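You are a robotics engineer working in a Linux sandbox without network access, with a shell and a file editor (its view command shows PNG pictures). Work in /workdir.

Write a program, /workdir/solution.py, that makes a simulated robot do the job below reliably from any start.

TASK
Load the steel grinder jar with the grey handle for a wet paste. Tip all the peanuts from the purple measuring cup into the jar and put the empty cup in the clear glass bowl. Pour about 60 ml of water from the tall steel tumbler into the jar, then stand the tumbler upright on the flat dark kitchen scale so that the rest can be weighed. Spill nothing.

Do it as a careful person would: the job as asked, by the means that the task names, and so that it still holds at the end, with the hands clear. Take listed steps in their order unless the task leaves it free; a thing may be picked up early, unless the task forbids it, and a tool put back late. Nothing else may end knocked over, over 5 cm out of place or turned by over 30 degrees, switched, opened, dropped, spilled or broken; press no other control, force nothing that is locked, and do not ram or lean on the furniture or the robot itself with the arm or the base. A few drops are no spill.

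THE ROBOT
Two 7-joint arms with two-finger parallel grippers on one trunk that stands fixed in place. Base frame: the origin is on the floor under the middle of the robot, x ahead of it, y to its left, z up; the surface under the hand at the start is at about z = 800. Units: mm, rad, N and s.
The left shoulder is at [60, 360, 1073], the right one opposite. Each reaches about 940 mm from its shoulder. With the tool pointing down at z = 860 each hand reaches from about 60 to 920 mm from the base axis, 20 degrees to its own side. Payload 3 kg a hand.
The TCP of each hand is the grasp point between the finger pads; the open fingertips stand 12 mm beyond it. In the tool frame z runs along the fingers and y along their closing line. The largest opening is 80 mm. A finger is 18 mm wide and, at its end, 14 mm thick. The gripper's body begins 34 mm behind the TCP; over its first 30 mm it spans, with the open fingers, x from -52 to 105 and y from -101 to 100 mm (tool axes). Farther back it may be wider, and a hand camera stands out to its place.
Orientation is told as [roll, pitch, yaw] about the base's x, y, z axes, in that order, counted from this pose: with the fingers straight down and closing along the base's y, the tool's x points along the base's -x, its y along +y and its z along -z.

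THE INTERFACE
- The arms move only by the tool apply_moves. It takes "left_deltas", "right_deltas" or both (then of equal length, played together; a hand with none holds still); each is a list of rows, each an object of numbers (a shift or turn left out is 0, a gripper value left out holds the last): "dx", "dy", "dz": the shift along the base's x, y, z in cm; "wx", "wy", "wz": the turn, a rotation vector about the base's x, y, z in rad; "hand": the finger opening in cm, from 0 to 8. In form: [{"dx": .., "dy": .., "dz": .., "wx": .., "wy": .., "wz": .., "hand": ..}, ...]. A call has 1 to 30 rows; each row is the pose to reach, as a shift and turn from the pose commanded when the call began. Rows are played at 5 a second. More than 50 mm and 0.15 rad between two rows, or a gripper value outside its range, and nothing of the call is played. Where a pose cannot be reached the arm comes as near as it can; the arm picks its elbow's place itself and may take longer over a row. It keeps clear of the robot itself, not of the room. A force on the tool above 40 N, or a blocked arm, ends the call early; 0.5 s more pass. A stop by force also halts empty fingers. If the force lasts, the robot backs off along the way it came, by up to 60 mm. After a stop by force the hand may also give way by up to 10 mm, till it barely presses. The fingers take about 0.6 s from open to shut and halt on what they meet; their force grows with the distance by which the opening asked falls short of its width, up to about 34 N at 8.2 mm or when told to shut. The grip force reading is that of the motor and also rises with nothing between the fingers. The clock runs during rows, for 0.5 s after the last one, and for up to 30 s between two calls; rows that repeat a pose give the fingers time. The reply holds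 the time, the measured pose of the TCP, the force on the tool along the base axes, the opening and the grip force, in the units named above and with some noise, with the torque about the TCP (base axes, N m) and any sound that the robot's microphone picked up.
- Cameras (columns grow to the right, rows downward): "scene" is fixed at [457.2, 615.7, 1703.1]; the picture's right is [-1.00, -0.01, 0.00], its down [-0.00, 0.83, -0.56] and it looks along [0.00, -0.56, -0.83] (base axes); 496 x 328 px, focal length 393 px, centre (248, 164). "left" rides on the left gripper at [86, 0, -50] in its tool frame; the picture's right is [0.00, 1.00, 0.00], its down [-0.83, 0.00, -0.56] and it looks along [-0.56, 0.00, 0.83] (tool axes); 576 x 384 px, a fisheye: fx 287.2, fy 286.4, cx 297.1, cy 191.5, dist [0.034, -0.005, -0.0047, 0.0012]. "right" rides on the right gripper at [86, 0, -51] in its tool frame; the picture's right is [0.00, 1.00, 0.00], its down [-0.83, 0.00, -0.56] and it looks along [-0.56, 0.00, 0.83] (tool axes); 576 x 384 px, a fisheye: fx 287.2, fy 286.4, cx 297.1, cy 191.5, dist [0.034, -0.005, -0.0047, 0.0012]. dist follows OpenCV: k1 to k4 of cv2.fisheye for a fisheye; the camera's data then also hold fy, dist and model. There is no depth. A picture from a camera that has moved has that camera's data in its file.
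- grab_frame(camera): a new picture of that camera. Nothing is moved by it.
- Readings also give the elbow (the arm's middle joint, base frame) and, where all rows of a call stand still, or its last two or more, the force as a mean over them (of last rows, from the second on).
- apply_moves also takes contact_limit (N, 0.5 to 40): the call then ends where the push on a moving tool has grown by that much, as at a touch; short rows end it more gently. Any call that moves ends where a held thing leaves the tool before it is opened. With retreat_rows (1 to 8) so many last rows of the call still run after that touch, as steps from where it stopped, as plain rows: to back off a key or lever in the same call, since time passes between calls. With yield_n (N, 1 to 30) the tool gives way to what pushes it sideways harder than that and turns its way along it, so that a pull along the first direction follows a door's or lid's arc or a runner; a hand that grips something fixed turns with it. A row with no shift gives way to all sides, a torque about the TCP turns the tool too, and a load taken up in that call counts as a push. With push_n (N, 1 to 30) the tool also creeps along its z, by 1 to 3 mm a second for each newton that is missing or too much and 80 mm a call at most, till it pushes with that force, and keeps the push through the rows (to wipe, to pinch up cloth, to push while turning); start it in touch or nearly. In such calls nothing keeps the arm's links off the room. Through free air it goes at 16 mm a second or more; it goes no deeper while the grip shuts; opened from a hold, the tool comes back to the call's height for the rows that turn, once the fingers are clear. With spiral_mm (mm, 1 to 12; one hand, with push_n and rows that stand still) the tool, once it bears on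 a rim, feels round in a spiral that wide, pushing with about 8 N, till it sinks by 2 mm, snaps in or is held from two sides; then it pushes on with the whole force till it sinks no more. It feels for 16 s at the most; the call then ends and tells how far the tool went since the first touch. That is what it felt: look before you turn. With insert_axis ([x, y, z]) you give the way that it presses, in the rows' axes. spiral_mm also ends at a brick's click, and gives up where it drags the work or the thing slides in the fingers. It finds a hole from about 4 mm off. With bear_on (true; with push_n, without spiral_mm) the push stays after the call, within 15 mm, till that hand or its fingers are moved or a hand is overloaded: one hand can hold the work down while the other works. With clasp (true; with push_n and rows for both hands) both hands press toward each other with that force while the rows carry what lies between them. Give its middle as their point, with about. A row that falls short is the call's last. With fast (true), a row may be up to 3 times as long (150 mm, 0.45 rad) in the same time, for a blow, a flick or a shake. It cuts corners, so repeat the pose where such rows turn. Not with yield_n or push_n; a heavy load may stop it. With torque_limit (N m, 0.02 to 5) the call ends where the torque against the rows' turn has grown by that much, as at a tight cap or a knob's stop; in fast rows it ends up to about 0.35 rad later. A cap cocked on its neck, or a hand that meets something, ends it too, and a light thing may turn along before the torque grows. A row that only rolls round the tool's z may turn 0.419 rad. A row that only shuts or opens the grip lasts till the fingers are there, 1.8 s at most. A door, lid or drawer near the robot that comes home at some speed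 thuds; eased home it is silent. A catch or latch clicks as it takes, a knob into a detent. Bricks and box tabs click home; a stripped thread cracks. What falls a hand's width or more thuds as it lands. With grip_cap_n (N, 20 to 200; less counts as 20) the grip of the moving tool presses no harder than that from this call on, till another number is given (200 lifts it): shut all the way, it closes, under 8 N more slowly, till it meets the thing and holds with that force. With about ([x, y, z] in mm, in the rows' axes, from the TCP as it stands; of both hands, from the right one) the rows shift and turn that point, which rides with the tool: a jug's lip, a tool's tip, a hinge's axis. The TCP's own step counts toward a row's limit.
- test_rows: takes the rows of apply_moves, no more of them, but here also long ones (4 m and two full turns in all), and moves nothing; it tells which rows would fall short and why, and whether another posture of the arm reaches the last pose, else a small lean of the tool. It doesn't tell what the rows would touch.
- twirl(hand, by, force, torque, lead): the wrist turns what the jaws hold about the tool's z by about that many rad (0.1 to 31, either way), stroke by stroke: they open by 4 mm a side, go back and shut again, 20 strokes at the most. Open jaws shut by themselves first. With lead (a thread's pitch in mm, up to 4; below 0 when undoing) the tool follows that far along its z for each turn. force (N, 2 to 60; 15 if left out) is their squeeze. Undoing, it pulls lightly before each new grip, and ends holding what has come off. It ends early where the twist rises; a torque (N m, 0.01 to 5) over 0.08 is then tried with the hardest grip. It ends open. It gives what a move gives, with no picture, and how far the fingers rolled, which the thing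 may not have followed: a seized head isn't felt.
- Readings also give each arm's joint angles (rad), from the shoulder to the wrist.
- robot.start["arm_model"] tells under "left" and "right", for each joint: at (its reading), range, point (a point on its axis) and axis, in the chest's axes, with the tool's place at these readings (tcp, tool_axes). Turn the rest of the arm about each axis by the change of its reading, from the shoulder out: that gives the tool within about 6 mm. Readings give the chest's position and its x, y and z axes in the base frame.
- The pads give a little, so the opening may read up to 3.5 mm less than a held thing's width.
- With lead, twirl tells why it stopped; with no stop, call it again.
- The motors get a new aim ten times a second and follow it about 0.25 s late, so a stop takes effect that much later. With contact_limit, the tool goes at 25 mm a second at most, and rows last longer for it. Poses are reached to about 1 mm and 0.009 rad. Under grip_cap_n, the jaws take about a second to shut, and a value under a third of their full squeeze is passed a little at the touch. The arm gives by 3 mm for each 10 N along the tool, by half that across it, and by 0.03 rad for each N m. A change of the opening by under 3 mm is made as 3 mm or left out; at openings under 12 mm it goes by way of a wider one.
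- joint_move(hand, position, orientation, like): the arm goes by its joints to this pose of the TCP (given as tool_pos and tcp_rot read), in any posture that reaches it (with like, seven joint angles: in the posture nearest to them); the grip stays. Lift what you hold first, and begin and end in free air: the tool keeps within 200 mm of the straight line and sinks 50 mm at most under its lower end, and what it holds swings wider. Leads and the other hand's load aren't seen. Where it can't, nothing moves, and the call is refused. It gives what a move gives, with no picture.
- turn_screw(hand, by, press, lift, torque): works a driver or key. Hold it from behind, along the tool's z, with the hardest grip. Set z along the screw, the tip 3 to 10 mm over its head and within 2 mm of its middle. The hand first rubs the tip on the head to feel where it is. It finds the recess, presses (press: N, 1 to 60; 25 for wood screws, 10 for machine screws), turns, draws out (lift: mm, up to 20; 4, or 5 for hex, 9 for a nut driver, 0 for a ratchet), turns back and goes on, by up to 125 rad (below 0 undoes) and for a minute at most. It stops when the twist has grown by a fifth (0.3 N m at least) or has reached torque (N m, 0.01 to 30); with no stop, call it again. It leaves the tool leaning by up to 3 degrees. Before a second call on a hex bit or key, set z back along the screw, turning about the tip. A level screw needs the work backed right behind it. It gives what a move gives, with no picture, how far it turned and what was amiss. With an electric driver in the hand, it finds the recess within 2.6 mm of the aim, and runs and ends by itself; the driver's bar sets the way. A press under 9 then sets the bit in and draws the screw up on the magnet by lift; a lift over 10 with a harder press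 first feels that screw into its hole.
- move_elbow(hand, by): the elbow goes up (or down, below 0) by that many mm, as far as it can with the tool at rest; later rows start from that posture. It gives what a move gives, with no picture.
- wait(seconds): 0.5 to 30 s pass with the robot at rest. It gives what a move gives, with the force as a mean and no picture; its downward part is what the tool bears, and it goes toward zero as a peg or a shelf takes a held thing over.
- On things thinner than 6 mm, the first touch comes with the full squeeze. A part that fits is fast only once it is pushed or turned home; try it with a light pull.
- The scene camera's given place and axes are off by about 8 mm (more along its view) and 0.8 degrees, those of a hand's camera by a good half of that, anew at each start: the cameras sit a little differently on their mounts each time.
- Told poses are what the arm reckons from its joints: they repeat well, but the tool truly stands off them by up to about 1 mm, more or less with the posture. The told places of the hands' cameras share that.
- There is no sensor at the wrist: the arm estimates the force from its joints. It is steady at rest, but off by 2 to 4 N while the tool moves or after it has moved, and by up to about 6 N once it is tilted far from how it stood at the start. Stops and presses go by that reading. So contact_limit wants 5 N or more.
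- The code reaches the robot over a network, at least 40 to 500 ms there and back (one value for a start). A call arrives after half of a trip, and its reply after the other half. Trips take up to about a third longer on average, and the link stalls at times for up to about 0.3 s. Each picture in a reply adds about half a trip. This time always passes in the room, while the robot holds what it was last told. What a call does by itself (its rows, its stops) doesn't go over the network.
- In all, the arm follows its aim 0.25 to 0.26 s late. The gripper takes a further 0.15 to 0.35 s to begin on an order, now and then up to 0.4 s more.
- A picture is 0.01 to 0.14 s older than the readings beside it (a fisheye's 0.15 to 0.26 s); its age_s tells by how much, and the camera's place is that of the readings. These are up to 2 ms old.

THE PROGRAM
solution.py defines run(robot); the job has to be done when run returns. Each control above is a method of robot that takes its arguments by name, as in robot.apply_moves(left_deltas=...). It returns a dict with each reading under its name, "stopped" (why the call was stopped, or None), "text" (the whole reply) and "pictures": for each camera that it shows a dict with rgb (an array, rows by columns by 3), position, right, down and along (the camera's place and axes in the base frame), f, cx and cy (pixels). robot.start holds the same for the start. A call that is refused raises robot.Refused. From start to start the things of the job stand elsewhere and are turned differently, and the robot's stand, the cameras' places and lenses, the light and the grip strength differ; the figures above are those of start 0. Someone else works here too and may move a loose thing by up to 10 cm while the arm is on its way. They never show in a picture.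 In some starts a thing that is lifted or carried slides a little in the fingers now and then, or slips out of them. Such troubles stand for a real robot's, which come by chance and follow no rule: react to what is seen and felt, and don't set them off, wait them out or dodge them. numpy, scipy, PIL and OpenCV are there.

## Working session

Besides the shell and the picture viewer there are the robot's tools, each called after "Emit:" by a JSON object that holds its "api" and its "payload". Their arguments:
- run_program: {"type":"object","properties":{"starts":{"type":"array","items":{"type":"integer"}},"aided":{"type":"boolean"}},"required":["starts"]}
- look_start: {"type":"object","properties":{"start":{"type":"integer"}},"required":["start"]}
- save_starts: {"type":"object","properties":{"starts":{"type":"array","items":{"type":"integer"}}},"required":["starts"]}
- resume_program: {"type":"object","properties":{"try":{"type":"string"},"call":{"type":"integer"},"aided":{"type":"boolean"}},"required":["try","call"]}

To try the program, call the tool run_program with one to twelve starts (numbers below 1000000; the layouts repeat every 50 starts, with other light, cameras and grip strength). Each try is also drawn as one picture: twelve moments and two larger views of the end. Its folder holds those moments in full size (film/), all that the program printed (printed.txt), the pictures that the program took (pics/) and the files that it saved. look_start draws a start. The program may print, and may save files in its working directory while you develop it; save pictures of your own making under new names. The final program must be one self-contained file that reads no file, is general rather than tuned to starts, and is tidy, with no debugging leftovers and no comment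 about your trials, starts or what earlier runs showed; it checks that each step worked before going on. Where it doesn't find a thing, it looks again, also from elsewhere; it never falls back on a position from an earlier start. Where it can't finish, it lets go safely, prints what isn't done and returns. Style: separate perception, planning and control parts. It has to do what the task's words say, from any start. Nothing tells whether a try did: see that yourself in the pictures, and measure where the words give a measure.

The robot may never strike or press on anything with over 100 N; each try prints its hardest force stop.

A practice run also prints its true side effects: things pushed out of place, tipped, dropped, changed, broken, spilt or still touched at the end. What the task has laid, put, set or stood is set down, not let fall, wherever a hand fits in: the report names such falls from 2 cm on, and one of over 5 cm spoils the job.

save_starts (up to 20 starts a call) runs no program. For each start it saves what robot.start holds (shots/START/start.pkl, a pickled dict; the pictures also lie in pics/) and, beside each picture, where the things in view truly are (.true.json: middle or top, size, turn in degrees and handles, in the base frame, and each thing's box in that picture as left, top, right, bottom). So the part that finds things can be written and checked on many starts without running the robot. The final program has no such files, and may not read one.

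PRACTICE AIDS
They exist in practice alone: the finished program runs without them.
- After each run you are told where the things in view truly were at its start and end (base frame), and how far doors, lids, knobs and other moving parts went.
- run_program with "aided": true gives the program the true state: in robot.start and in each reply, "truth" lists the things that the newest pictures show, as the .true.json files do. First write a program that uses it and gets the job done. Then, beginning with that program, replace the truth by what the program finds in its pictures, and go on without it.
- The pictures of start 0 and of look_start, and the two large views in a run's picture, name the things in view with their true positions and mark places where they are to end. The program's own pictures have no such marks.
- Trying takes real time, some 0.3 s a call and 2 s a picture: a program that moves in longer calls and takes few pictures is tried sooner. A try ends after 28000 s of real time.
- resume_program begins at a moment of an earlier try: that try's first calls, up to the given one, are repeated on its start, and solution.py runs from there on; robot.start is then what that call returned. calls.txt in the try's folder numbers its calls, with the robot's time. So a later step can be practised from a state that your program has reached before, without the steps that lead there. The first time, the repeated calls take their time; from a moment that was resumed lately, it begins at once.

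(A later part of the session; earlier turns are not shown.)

```bash
cd /workdir; cat src/a*.py src/b*.py
```

```text
"""Load the grinder jar: peanuts from the measuring cup, then 60 ml of water from the tumbler.

Geometry    poses, and the shapes of the hand and of the things
Perception  camera calibration, finding the things, the pose of a held vessel, its contents
Planning    arm model, clearances, and the choice of arm, grasp, pour and set-down
Control     motions of the arms, and the steps of the job with their checks

Lengths are in mm, angles in rad, volumes in ml. A pose is a 4 x 4 matrix in the base frame.
"""
from contextlib import suppress
from copy import copy
from dataclasses import dataclass, replace
from functools import cache
from itertools import combinations, islice, product

import cv2
import numpy as np
from scipy import ndimage, signal
from scipy.optimize import least_squares
from scipy.spatial.distance import cdist
from scipy.spatial.transform import Rotation

# ======================================================================================
# Geometry
# ======================================================================================

DEG = np.pi / 180
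TABLE = 800.0
TABLE_FRONT = 410.0  # from this x on there surely is a table under a vessel
DOSE = 60.0
OPEN = 80.0
TOOL_DOWN = np.diag([-1.0, 1.0, -1.0, 1.0])


def shift(x=0.0, y=0.0, z=0.0):
    """Translations; like the rotations below it takes numbers or arrays of them."""
    offset = np.stack(np.broadcast_arrays(x, y, z), -1)
    pose = np.tile(np.eye(4), offset.shape[:-1] + (1, 1))
    pose[..., :3, 3] = offset
    return pose


def plane_turn(angle, i, j):
    pose = np.tile(np.eye(4), np.shape(angle) + (1, 1))
    pose[..., i, i] = pose[..., j, j] = np.cos(angle)
    pose[..., j, i] = np.sin(angle)
    pose[..., i, j] = -np.sin(angle)
    return pose


def turn_x(angle):
    return plane_turn(angle, 1, 2)


def turn_y(angle):
    return plane_turn(angle, 2, 0)


def turn_z(angle):
    return plane_turn(angle, 0, 1)


def twist(values):
    """The pose given by a shift and a rotation vector."""
    pose = shift(*values[:3])
    pose[:3, :3] = Rotation.from_rotvec(values[3:]).as_matrix()
    return pose


def apply(pose, points):
    return points @ np.swapaxes(pose[..., :3, :3], -1, -2) + pose[..., None, :3, 3]


def difference(start, end):
    """Shift and rotation vector, in the base's axes, that lead from one pose to another."""
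    turn = Rotation.from_matrix(end[:3, :3] @ start[:3, :3].T).as_rotvec()
    return end[:3, 3] - start[:3, 3], turn


def blend(start, end, share):
    move, turn = difference(start, end)
    pose = shift(*(start[:3, 3] + share * move))
    pose[:3, :3] = Rotation.from_rotvec(share * turn).as_matrix() @ start[:3, :3]
    return pose


def distance(a, b):
    return float(np.linalg.norm(a[:3, 3] - b[:3, 3]))


def pose_gap(poses, pose):
    """How far poses are from one pose, in place and in turn together."""
    return np.linalg.norm((poses - pose) * [100, 100, 100, 1], axis=(-2, -1))


def heading(pose):
    return np.arctan2(-pose[..., 0, 1], pose[..., 1, 1])


def wrap(angle):
    return (angle + np.pi) % (2 * np.pi) - np.pi


def standing(x, y, yaw=0.0):
    """The pose of a thing that stands on the table."""
    return shift(x, y, TABLE) @ turn_z(yaw)


def leaning(lean):
    """The tool pointing down and by `lean` toward +x, with its camera on the +x side."""
    return turn_y(-lean) @ np.diag([1.0, -1.0, -1.0, 1.0])


def ring(radius, z, count):
    angle = np.arange(count) * 2 * np.pi / count
    return np.stack([radius * np.cos(angle), radius * np.sin(angle), np.full(count, z)], -1)


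def lattice(*ranges):
    return np.array(list(product(*ranges)), float)


# Each thing's frame lies on its axis, at its foot. The cup's spout and the jar's handle point
# along +x, the cup's handle and the scale's display lie toward -x.
RIM = {  # radius and height of the middle of the rim
    "cup": (28.5, 35.0), "tumbler": (35.3, 94.2), "jar": (56.0, 102.0), "bowl": (94.5, 87.0)}
HANDLE_HEIGHT = 31.0
SCALE_HALF = (110.0, 85.0)
SCALE_HEIGHT = 18.0
PAN_OFFSET = 18.0
BOWL_FLOOR = 5.5
FOOT = {"cup": 23.0, "tumbler": 32.0}  # radius
WALL_SLOPE = 0.038

SURFACE = {
    "jar": np.vstack([ring(58, 104, 72), ring(55, 80, 24), ring(53, 55, 24), ring(64, 28, 24),
                      lattice(range(60, 115, 9), (-14, 0, 14), (112,)),
                      lattice((75, 105), (-14, 14), (30, 50, 70, 90))]),
    "tumbler": np.vstack([ring(36, 95, 36), ring(35, 70, 18), ring(34, 45, 18), ring(33, 20, 18)]),
    "bowl": np.vstack([ring(96.5, 88, 90), ring(93, 89, 90), ring(91, 62, 45), ring(79, 36, 36),
                       ring(60, 14, 24)]),
    "cup": np.vstack([ring(30, 35, 18), lattice(range(-97, -30, 13), (-17, 17), (34,))]),
    "scale": lattice(range(-110, 111, 20), range(-85, 86, 17), (SCALE_HEIGHT,)),
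}
FOOTPRINT = {  # upright cylinders that enclose a thing: place along its x, radius, height
    "jar": [(0, 66, 104), (88, 30, 112)], "tumbler": [(0, 36, 95)], "bowl": [(0, 97, 89)],
    "cup": [(0, 33, 35), (-48, 22, 35), (-80, 20, 35)], "scale": []}


def handle_half_width(x):
    return 18.7 + 0.07 * (x + 23)


def inner_radius(z):
    """Of the tumbler, at a height over its foot; its wall rounds off into the floor."""
    return 31.15 + WALL_SLOPE * z - (6 - np.sqrt(36 - np.clip(7 - z, 0, 6) ** 2))


def water_volume(level):
    z = np.linspace(1, level, 200)
    return np.pi * np.mean(inner_radius(z) ** 2) * (level - 1) / 1000


def water_kept(tilt):
    """The most that the tumbler holds at a tilt; the water stands a little over the lip."""
    z = np.linspace(1, 95, 200)
    radius = inner_radius(z)
    edge = np.clip((radius[-1] - ((95 - z) * np.cos(tilt) + 1.8) / np.sin(tilt)) / radius, -1, 1)
    return np.mean(radius ** 2 * (np.arccos(edge) - edge * np.sqrt(1 - edge ** 2))) * 94 / 1000


def hand_boxes(opening):
    """Lower and upper corners of the boxes that make up the hand, in the tool frame."""
    gap = opening / 2
    return np.array([
        [(-9, gap, -11), (9, gap + 15, 12)], [(-9, -gap - 15, -11), (9, -gap, 12)],
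        [(-11, gap, -37), (11, gap + 27, -11)], [(-11, -gap - 27, -37), (11, -gap, -11)],
        [(-20, -101, -66), (20, 101, -37)], [(-30, -103, -110), (30, 103, -66)],
        [(-52, -19, -86), (-20, 19, -44)], [(30, -10, -110), (80, 10, -72)],
        [(73, -22, -89), (108, 22, -52)], [(-50, -50, -160), (70, 50, -110)]], float)


def box_corners(boxes):
    return np.vstack([lattice(*box.T) for box in boxes])


# ======================================================================================
# Perception
# ======================================================================================

WHOLE_TABLE = np.array([(170.0, -720.0), (1030.0, 580.0)])


def blur(image, sigma):
    return cv2.GaussianBlur(np.asarray(image, np.float32), (0, 0), sigma)


def plane_grid(low, high, z, step):
    x, y = np.meshgrid(*(np.arange(a, b + step / 2, step) for a, b in zip(low, high)), indexing="ij")
    return np.stack([x, y, np.full(x.shape, z)], -1)


class View:
    """A picture of a hand's fisheye camera.

    `mount` corrects the camera's told pose. `white` is the colour that the camera gives to the
    hand's white parts; if it is not known yet, it is taken from this picture.
    """

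    def __init__(self, picture, tool, opening, mount, white):
        axes = Rotation.from_matrix(np.transpose([picture[key] for key in ("right", "down", "along")]))
        self.told = twist(np.r_[picture["position"], axes.as_rotvec()])
        self.pose, self.tool, self.opening = self.told @ twist(mount), tool, opening
        self.focal = np.array([picture["f"], picture["fy"]])
        self.centre = np.array([picture["cx"], picture["cy"]])
        self.distortion = np.r_[picture["dist"][::-1], 1.0]
        self.size = picture["rgb"].shape[1::-1]
        self.boxes = hand_boxes(opening)
        self.boxes[4] += [[-3], [3]]
        self.clear = self.past(self.boxes[:5])
        rgb = np.asarray(picture["rgb"], np.float32)
        self.white = self.hand_colour(rgb) if white is None else white
        red, green, blue = np.moveaxis(rgb * self.white.mean() / self.white, -1, 0)
        self.grey = (red + green + blue) / 3
        self.purple = np.clip(((blue - green) / (blue + green + 20) - 0.06) / 0.25, 0, 1) * (red > green - 3)
        self.tan = blur((np.minimum(red, green) - blue) / (green + blue + 20), 1.5)

    def hand_colour(self, rgb):
        hand = rgb[(self.past([]) - self.clear > 0.9) & (rgb.max(-1) < 250)]
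        return np.median(hand[hand.sum(1) >= np.percentile(hand.sum(1), 70)], 0) + 1

    def project(self, points):
        local = (points - self.pose[:3, 3]) @ self.pose[:3, :3]
        off_axis = np.hypot(local[..., 0], local[..., 1]) + 1e-9
        angle = np.minimum(np.arctan2(off_axis, local[..., 2]), 1.5)
        scale = angle * np.polyval(self.distortion, angle ** 2) / off_axis
        return local[..., :2] * scale[..., None] * self.focal + self.centre

    def rays(self, pixels):
        flat = (pixels - self.centre) / self.focal
        angle = radius = np.linalg.norm(flat, axis=-1, keepdims=True) + 1e-9
        for _ in range(4):
            angle = radius / np.polyval(self.distortion, angle ** 2)
        return np.concatenate([flat * np.sin(angle) / radius, np.cos(angle)], -1) @ self.pose[:3, :3].T

    def on_table(self, pixels):
        rays = self.rays(pixels)
        return self.pose[:2, 3] + rays[:, :2] * (TABLE - self.pose[2, 3]) / rays[:, 2:]

    def sample(self, points, *images):
        pixels = self.project(points).astype(np.float32).reshape(len(points), -1, 2)
        return [cv2.remap(image, pixels, None, cv2.INTER_LINEAR).reshape(points.shape[:-1]) for image in images]

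    def past(self, boxes):
        """1 where the picture shows the room, 0 at its border and on these boxes of the hand."""
        pixels = np.stack(np.meshgrid(*(np.arange(1.5, count, 4) for count in self.size)), -1)
        origin = (self.pose[:3, 3] - self.tool[:3, 3]) @ self.tool[:3, :3]
        rays = self.rays(pixels) @ self.tool[:3, :3] + 1e-12
        clear = np.linalg.norm(pixels - self.centre, axis=-1) < 1.06 * self.focal[0]
        for box in boxes:
            reach = (box[:, None, None] - origin) / rays
            clear &= np.maximum(reach.min(0).max(-1), 0) > reach.max(0).min(-1)
        clear[[0, -1]] = clear[:, [0, -1]] = False
        return cv2.resize(clear.astype(np.float32), self.size)

    def with_fingers(self):
        """This view with the fingers left in, for a vessel that shows in front of them."""
        view = copy(self)
        view.clear = self.past(self.boxes[4:5])
        return view

    def without(self, name, pose):
        """This view without the part that a held vessel covers."""
        view = copy(self)
        view.clear = self.clear.copy()
        radius, height = RIM[name]
        parts = [np.vstack([ring(radius + (5 if name == "cup" else 2.5), height, 36), ring(radius, 0, 36)])]
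        if name == "cup":
            parts.append(lattice(range(-100, -10, 20), (-21, 21), (HANDLE_HEIGHT,)))
        for part in parts:
            cv2.fillConvexPoly(view.clear, cv2.convexHull(self.project(apply(pose, part)).astype(np.int32)), 0)
        return view


def table_matches(first, second, reach):
    """Pixels of two views that show the same bits of the table's grain."""
    step, half = 1.4, 14
    grid = plane_grid(*WHOLE_TABLE, TABLE, step)
    grains, usable = [], True
    for view in (first, second):
        grey, clear = view.sample(grid, np.log(view.grey + 10), view.clear)
        grains.append(blur(grey, 0.8) - blur(grey, 4))
        usable &= ndimage.minimum_filter(clear, 2 * half + 9) > 0.9
    far = half + reach
    pairs = []
    for i, j in product(*(range(far, size - far, 16) for size in usable.shape)):
        if not usable[i, j]:
            continue
        fit = cv2.matchTemplate(grains[1][i - far:i + far + 1, j - far:j + far + 1],
                                grains[0][i - half:i + half + 1, j - half:j + half + 1], cv2.TM_CCOEFF_NORMED)
        u, v = np.unravel_index(fit.argmax(), fit.shape)
        if fit[u, v] > 0.65 and 0 < min(u, v) and max(u, v) < 2 * reach:
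            offset = [u + peak_offset(*fit[u - 1:u + 2, v]) - reach, v + peak_offset(*fit[u, v - 1:v + 2]) - reach, 0]
            pairs.append([grid[i, j], grid[i, j] + step * np.array(offset)])
    pairs = np.reshape(pairs, (-1, 2, 3))
    return first.project(pairs[:, 0]), second.project(pairs[:, 1])


def peak_offset(before, top, after):
    return 0.5 * (before - after) / np.minimum(before - 2 * top + after, -1e-9)


def calibrate(views, mount):
    """The mount correction with which the views of one camera agree on the table, or None."""
    spread = np.array([4, 4, 4, 0.008, 0.008, 0.008])

    def misfit(trial, matches):
        for view in views:
            view.pose = view.told @ twist(trial)
        return np.concatenate([(a.on_table(in_a) - b.on_table(in_b)).ravel() for a, b, (in_a, in_b) in matches]
                              + [0.3 * trial / spread])

    for reach in (16, 4):
        matches = [(a, b, table_matches(a, b, reach)) for a, b in combinations(views, 2)]
        fit = least_squares(misfit, mount, x_scale=spread, loss="soft_l1", f_scale=0.3, args=(matches,))
        mount = fit.x
    return mount if np.sum(np.abs(misfit(mount, matches)) < 0.7) > 100 else None


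def box_depth(x, y, half_x, half_y):
    return np.minimum(half_x - np.abs(x), half_y - np.abs(y))


def appearance(name, view, grid, step):
    """Maps, over a level plane, of the traits that mark a thing, and of how well they are seen."""
    offset = grid - view.pose[:3, 3]
    height = max(-offset[0, 0, 2], 1.0)
    pixel_size = (offset ** 2).sum(-1) / (height * view.focal[0])
    image = view.purple if name == "cup" else view.grey
    plane, clear = view.sample(grid, blur(image, min(0.35 * step * view.focal[0] / height, 2.5)), view.clear)
    steep = np.linalg.norm(offset, axis=-1) < 2.5 * height
    weight = ndimage.minimum_filter(clear, 5) * np.clip((3.6 - pixel_size) / 1.5, 0, 2) * steep

    def relative(values):
        return values / max(np.percentile(values[weight > 0], 70) if weight.any() else 0, 0.1)

    if name == "cup":
        return [plane], weight
    if name == "scale":
        grain = blur(np.abs(blur(plane, 0.5) - blur(plane, 1.2)), 1.0)
        return [np.clip(1.7 - 4.5 * relative(grain), 0, 1)], weight
    slope_x, slope_y = np.gradient(np.log(plane + 25))
    slope = slope_x + 1j * slope_y
    edge_direction = ndimage.gaussian_filter(slope ** 2, 0.8) / (blur(np.abs(slope) ** 2, 0.8) + 0.06 ** 2)
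    return [edge_direction, np.clip(2 * relative(plane) - 1.3, 0, 1)], weight


def template(name, around, yaw):
    """Regions around a turned thing, each with a trait and the factor by which it speaks for the thing."""
    x, y, _ = np.moveaxis(around @ turn_z(yaw)[:3, :3], -1, 0)
    radius = np.hypot(x, y)
    if name == "scale":
        depth = box_depth(x, y, *SCALE_HALF)
        printed = np.maximum(box_depth(x + 83, y + 15, 16, 48), box_depth(x - 92, y, 6, 23))
        return [((depth > 7) & (depth < 28) & (printed < -6), 0, 1),
                ((depth < 1) & (depth > -18) | (printed > 0), 0, -1)]
    if name == "cup":
        depth = np.maximum(RIM[name][0] - radius, box_depth(x + 58, y, 38, handle_half_width(x)))
        return [((depth > 0) & (depth < 4.5), 0, 1), ((depth < -3) & (depth > -10), 0, -0.8)]
    regions = [(np.abs(radius - RIM[name][0]) < 1.6, 0, np.exp(-2j * (np.arctan2(y, x) + yaw)))]
    if name == "tumbler":
        regions.append(((radius > 18) & (radius < 32), 1, -0.8))
    return regions


def search(name, views, area, yaws):
    """The pose within an area that fits a standing thing best, its score and its share in view."""
    step, size, level = {"cup": (2.0, 55, 33), "scale": (3.0, 56, SCALE_HEIGHT), "tumbler": (1.5, 50, 94),
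                         "jar": (1.5, 42, 102), "bowl": (2.0, 52, 87)}[name]
    grid = plane_grid(area[0] - size * step, area[1] + size * step, TABLE + level, step)
    traits, weights = map(np.array, zip(*(appearance(name, view, grid, step) for view in views)))
    seen = np.minimum(weights.sum(0), 1)
    traits = (traits * weights[:, None]).sum(0) / np.maximum(weights.sum(0), 1)
    around = plane_grid([-size * step] * 2, [size * step] * 2, 0, step)
    best = None, -np.inf, 0
    for yaw in yaws:
        score, shares = 0, []
        for region, trait, factor in template(name, around, yaw):
            share = signal.correlate(seen, region / region.sum(), "valid", "fft")
            total = signal.correlate(traits[trait], np.conj(factor) * region / region.sum(), "valid", "fft")
            score += total.real / (share + 0.02 if shares else np.maximum(0.75 * share + 0.25, 0.5))
            shares.append(share)
        peak = np.unravel_index(score.argmax(), score.shape)
        if score[peak] > best[1]:
            best = standing(*grid[size:, size:][peak][:2], yaw), score[peak], shares[0][peak]
    return best


def rim_contour(radius, z, count=90):
    return ring(radius, z, count), ring(1, 0, count)


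def cup_contour():
    angle = np.arange(-130, 131, 5) * DEG
    spout = np.abs(angle) < 30 * DEG
    facing = np.where(spout, np.sign(angle) * 30 * DEG, angle)
    radius = RIM["cup"][0] / np.cos(np.where(spout, 30 * DEG - np.abs(angle), 0))
    rows = [(r * np.cos(a), r * np.sin(a), 34.3, np.cos(f), np.sin(f), 0) for r, a, f in zip(radius, angle, facing)]
    rows += [(x, side * handle_half_width(x), 32.5, -0.07, side, 0) for x, side in product(range(-84, -26, 3), (-1, 1))]
    rows += [(x, y, 32.5, -1, 0, 0) for x, y in product((-43.3, -96.2), range(-5, 6, 2))]
    return np.hsplit(np.array(rows), 2)


CONTOUR = {"cup": cup_contour(), "tumbler": rim_contour(34.3, 94.4, 240),
           "jar": rim_contour(*RIM["jar"]), "bowl": rim_contour(*RIM["bowl"])}


def edge_profiles(view, image, points, normals, reach):
    """The image's slope across a contour, and which of the contour's points are in the clear."""
    offsets = np.linspace(-reach, reach, 41)
    profile, clear = view.sample(points[:, None] + offsets[:, None] * normals[:, None], image, view.clear)
    return ndimage.gaussian_filter1d(profile, max(1, 8 / reach), order=1), offsets, clear[:, 8:-8].min(1) > 0.9


def strongest(response, offsets):
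    peak = response[:, 1:-1].argmax(1) + 1
    around = np.take_along_axis(response, peak[:, None] + [-1, 0, 1], 1).T
    return offsets[peak] + np.clip(peak_offset(*around), -1, 1) * (offsets[1] - offsets[0])


def edge_rays(name, view, pose, reach):
    """Rays to the edges that a view shows near a thing's contour."""
    points, normals = CONTOUR[name]
    places, across = apply(pose, points), normals @ pose[:3, :3].T
    image = {"cup": -view.purple, "tumbler": -1 / (view.grey + 25)}.get(name, np.sqrt(view.grey))
    response, offsets, seen = edge_profiles(view, image, places, across, reach)
    if name == "tumbler":
        response = ndimage.gaussian_filter1d(response, 2.5, axis=0, mode="wrap")
    elif name != "cup":
        response = ndimage.gaussian_filter1d(np.abs(response), 35 / reach)
    rays = places + strongest(response, offsets)[:, None] * across - view.pose[:3, 3]
    seen &= -rays @ pose[:3, 2] > 0.5 * np.linalg.norm(rays, axis=1)
    return np.stack(np.broadcast_arrays(points, normals, view.pose[:3, 3], rays))[:, seen]


def refine(name, views, pose_of, spread, reaches):
    """Fit a contour to the edges in the views.

    `pose_of` makes a pose of values that are expected within `spread` of zero. Gives the pose,
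    the share of the contour that is in view, and the share of that which lies on an edge.
    """
    spread = np.array(spread, float)

    def misfit(values, points, normals, origins, rays):
        inverse = np.linalg.inv(pose_of(values))
        origins, rays = apply(inverse, origins), rays @ inverse[:3, :3].T
        hits = origins + rays * (points[:, 2:] - origins[:, 2:]) / rays[:, 2:]
        return np.r_[((hits - points) * normals).sum(1), 0.5 * values / spread]

    values = np.zeros(len(spread))
    for reach in reaches:
        edges = np.concatenate([edge_rays(name, view, pose_of(values), reach) for view in views], 1)
        fit = least_squares(misfit, values, x_scale=spread, loss="cauchy", f_scale=reach / 8, args=tuple(edges))
        values = fit.x
    on_edge = np.abs(fit.fun[:-len(spread)]) < reaches[-1] / 4
    return pose_of(values), len(on_edge) / len(CONTOUR[name][0]), on_edge.sum() / max(len(on_edge), 1)


def jar_with_handle(views, jar):
    """The jar turned toward the pale bar that is the top of its handle, if that shows."""
    yaws = np.arange(0, 360, 3) * DEG
    points = apply(jar @ turn_z(yaws), lattice(range(64, 101, 4), (-14.5, -6, 6, 14.5), (110,)))
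    total = count = 0
    for view in views:
        grey, clear = view.sample(points.reshape(len(yaws), -1, 4, 3), np.log(view.grey + 25), view.clear)
        seen = clear.min(-1) > 0.9
        contrast = grey[..., 1:3].min(-1) - grey[..., ::3].max(-1)
        total += (np.clip(contrast, -0.1, 0.3) * seen).sum(1)
        count += seen.sum(1)
    score = total / (count + 5)
    return jar @ turn_z(yaws[score.argmax()]) if score.max() > 0.08 else None


def standing_fit(name, views, coarse):
    if name not in CONTOUR:
        return coarse
    spread = (5, 5, 0.1 if name == "cup" else 1e-4)
    return refine(name, views, lambda v: coarse @ shift(*v[:2]) @ turn_z(v[2]), spread, (9, 6, 5))[0]


def yaw_range(name, middle, most):
    return middle + np.arange(-most, most + 1, 6) * DEG if name in ("cup", "scale") else [middle]


def locate(name, views, last=None):
    """The pose of a standing thing, sought around where it last was or else anywhere, or None."""
    area = WHOLE_TABLE if last is None else last[:2, 3] + [[-130], [130]]
    pose, score, _ = search(name, views, area, yaw_range(name, 0, 180))
    DBG.append((name,'locate',score))
    if score < (0.58 if name in ("jar", "scale") else 0.47):
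        return None
    pose = standing_fit(name, views, pose)
    return jar_with_handle(views, pose) if name == "jar" else pose


def confirm(name, view, last):
    """The thing's pose if it shows about where it last was, else None; and whether it is gone."""
    pose, score, seen = search(name, [view], last[:2, 3] + [[-9], [9]], yaw_range(name, heading(last), 6))
    DBG.append((name,'confirm',score,seen))
    if score < 0.45:
        return None, seen > 0.6 and score < 0.35
    return standing_fit(name, [view], pose), False


def held_pose(name, view, expected):
    """The pose of a vessel that may have slid between the pads, or None if it does not show."""
    view = view.with_fingers()
    in_tool = np.linalg.inv(view.tool) @ expected
    spread = (5, 1, 5) + (0.1 if name == "cup" else 1e-4,) * 3

    def pose_of(values):
        return view.tool @ twist(values) @ in_tool

    for reaches in ((4, 2.5, 2.5), (14, 9, 6, 4, 2.5)):
        pose, seen, fits = refine(name, [view], pose_of, spread, reaches)
        DBG.append((seen,fits))
        if seen > 0.35 and fits > 0.55:
            return pose
    return None


def water_disc(view, tumbler, pitches):
    """The tumbler's pose and the water's level in it, from the pale disc of the surface.

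    The disc's size tells the level, and its place within the rim how far the tumbler leans.
    """
    height = RIM["tumbler"][1]
    outward = ring(1, 0, 120)
    image = -np.log(view.grey + 10)

    def pitched(pitch):
        return tumbler @ shift(z=height) @ turn_y(pitch) @ shift(z=-height)

    def edges(level, pitch, reach):
        pose = pitched(pitch)
        points = outward * inner_radius(level)
        points[:, 2] = level - points @ pose[2, :3] / pose[2, 2]
        response, offsets, seen = edge_profiles(view, image, apply(pose, points), outward @ pose[:3, :3].T, reach)
        to_camera = (np.linalg.inv(pose) @ view.pose)[:3, 3] - points
        at_rim = points + to_camera * (height - points[:, 2:]) / to_camera[:, 2:]
        seen &= np.hypot(at_rim[:, 0], at_rim[:, 1]) < inner_radius(height) - 3
        return response[seen], offsets, outward[seen], to_camera[:, 2].mean()

    def support(guess):
        response = edges(*guess, 3.0)[0]
        return np.clip(response[:, 13:28].max(1), 0, 0.04).sum() / max(len(response), 50)

    level, pitch = max(product(np.arange(8.0, 86.0, 2.5), pitches), key=support)
    for reach in (3.0, 2.0, 2.0, 2.0):
        response, offsets, normals, depth = edges(level, pitch, reach)
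        if len(normals) < 30:
            return None
        found = strongest(response, offsets)
        fit = least_squares(lambda x: normals[:, :2] @ x[:2] + x[2] - found, np.zeros(3), loss="cauchy", f_scale=0.2)
        pitch -= fit.x[0] / max(height - level, 15)
        level = np.clip(level + fit.x[2] / (WALL_SLOPE + inner_radius(level) / depth), 4, 90)
    DBG.append(np.mean(np.abs(fit.fun) < 0.4))
    return (pitched(pitch), level) if np.mean(np.abs(fit.fun) < 0.4) > 0.6 else None


def measure_water(view, tumbler):
    """The pose of the held, upright tumbler and the volume of its water, or None."""
    for pitches in (np.arange(-14, 15, 2) * DEG, [0.0]):
        tumbler = held_pose("tumbler", view, tumbler)
        disc = None if tumbler is None else water_disc(view.with_fingers(), tumbler, pitches)
        if disc is None:
            return None
        tumbler, level = disc
    return tumbler, water_volume(level)


def peanuts_show(view, cup):
    """Whether anything of a peanut's colour is seen in the held cup or on the dark fingertips."""
    pose = held_pose("cup", view, cup)
    disc = lattice(range(-27, 28), range(-27, 28), (RIM["cup"][1],))
    disc = disc[np.hypot(disc[:, 0], disc[:, 1]) < 27]
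    in_cup = view.sample(apply(cup if pose is None else pose, disc), view.tan)[0] > 0.02
    across = view.opening / 2 + np.arange(-3, 7)
    tips = lattice((9,), np.r_[across, -across], range(-9, 7))
    tan, grey = view.sample(apply(view.tool, tips), view.tan, view.grey)
    on_tips = (tan > 0.01) & (grey > 2 * np.median(grey))
    DBG.append((in_cup.sum(), on_tips.sum()))
    return in_cup.sum() + on_tips.sum() > 9


def cup_shows_in(view, bowl):
    floor = plane_grid((-70, -70), (70, 70), 35.0, 2.0)
    purple = view.sample(apply(bowl, floor), view.purple)[0]
    return 4 * purple[np.hypot(floor[..., 0], floor[..., 1]) < 70].sum() > 1500


def tumbler_shows_at(view, place):
    pose = held_pose("tumbler", view, place)
    return pose is not None and distance(pose, place) < 20
DBG=[]
```

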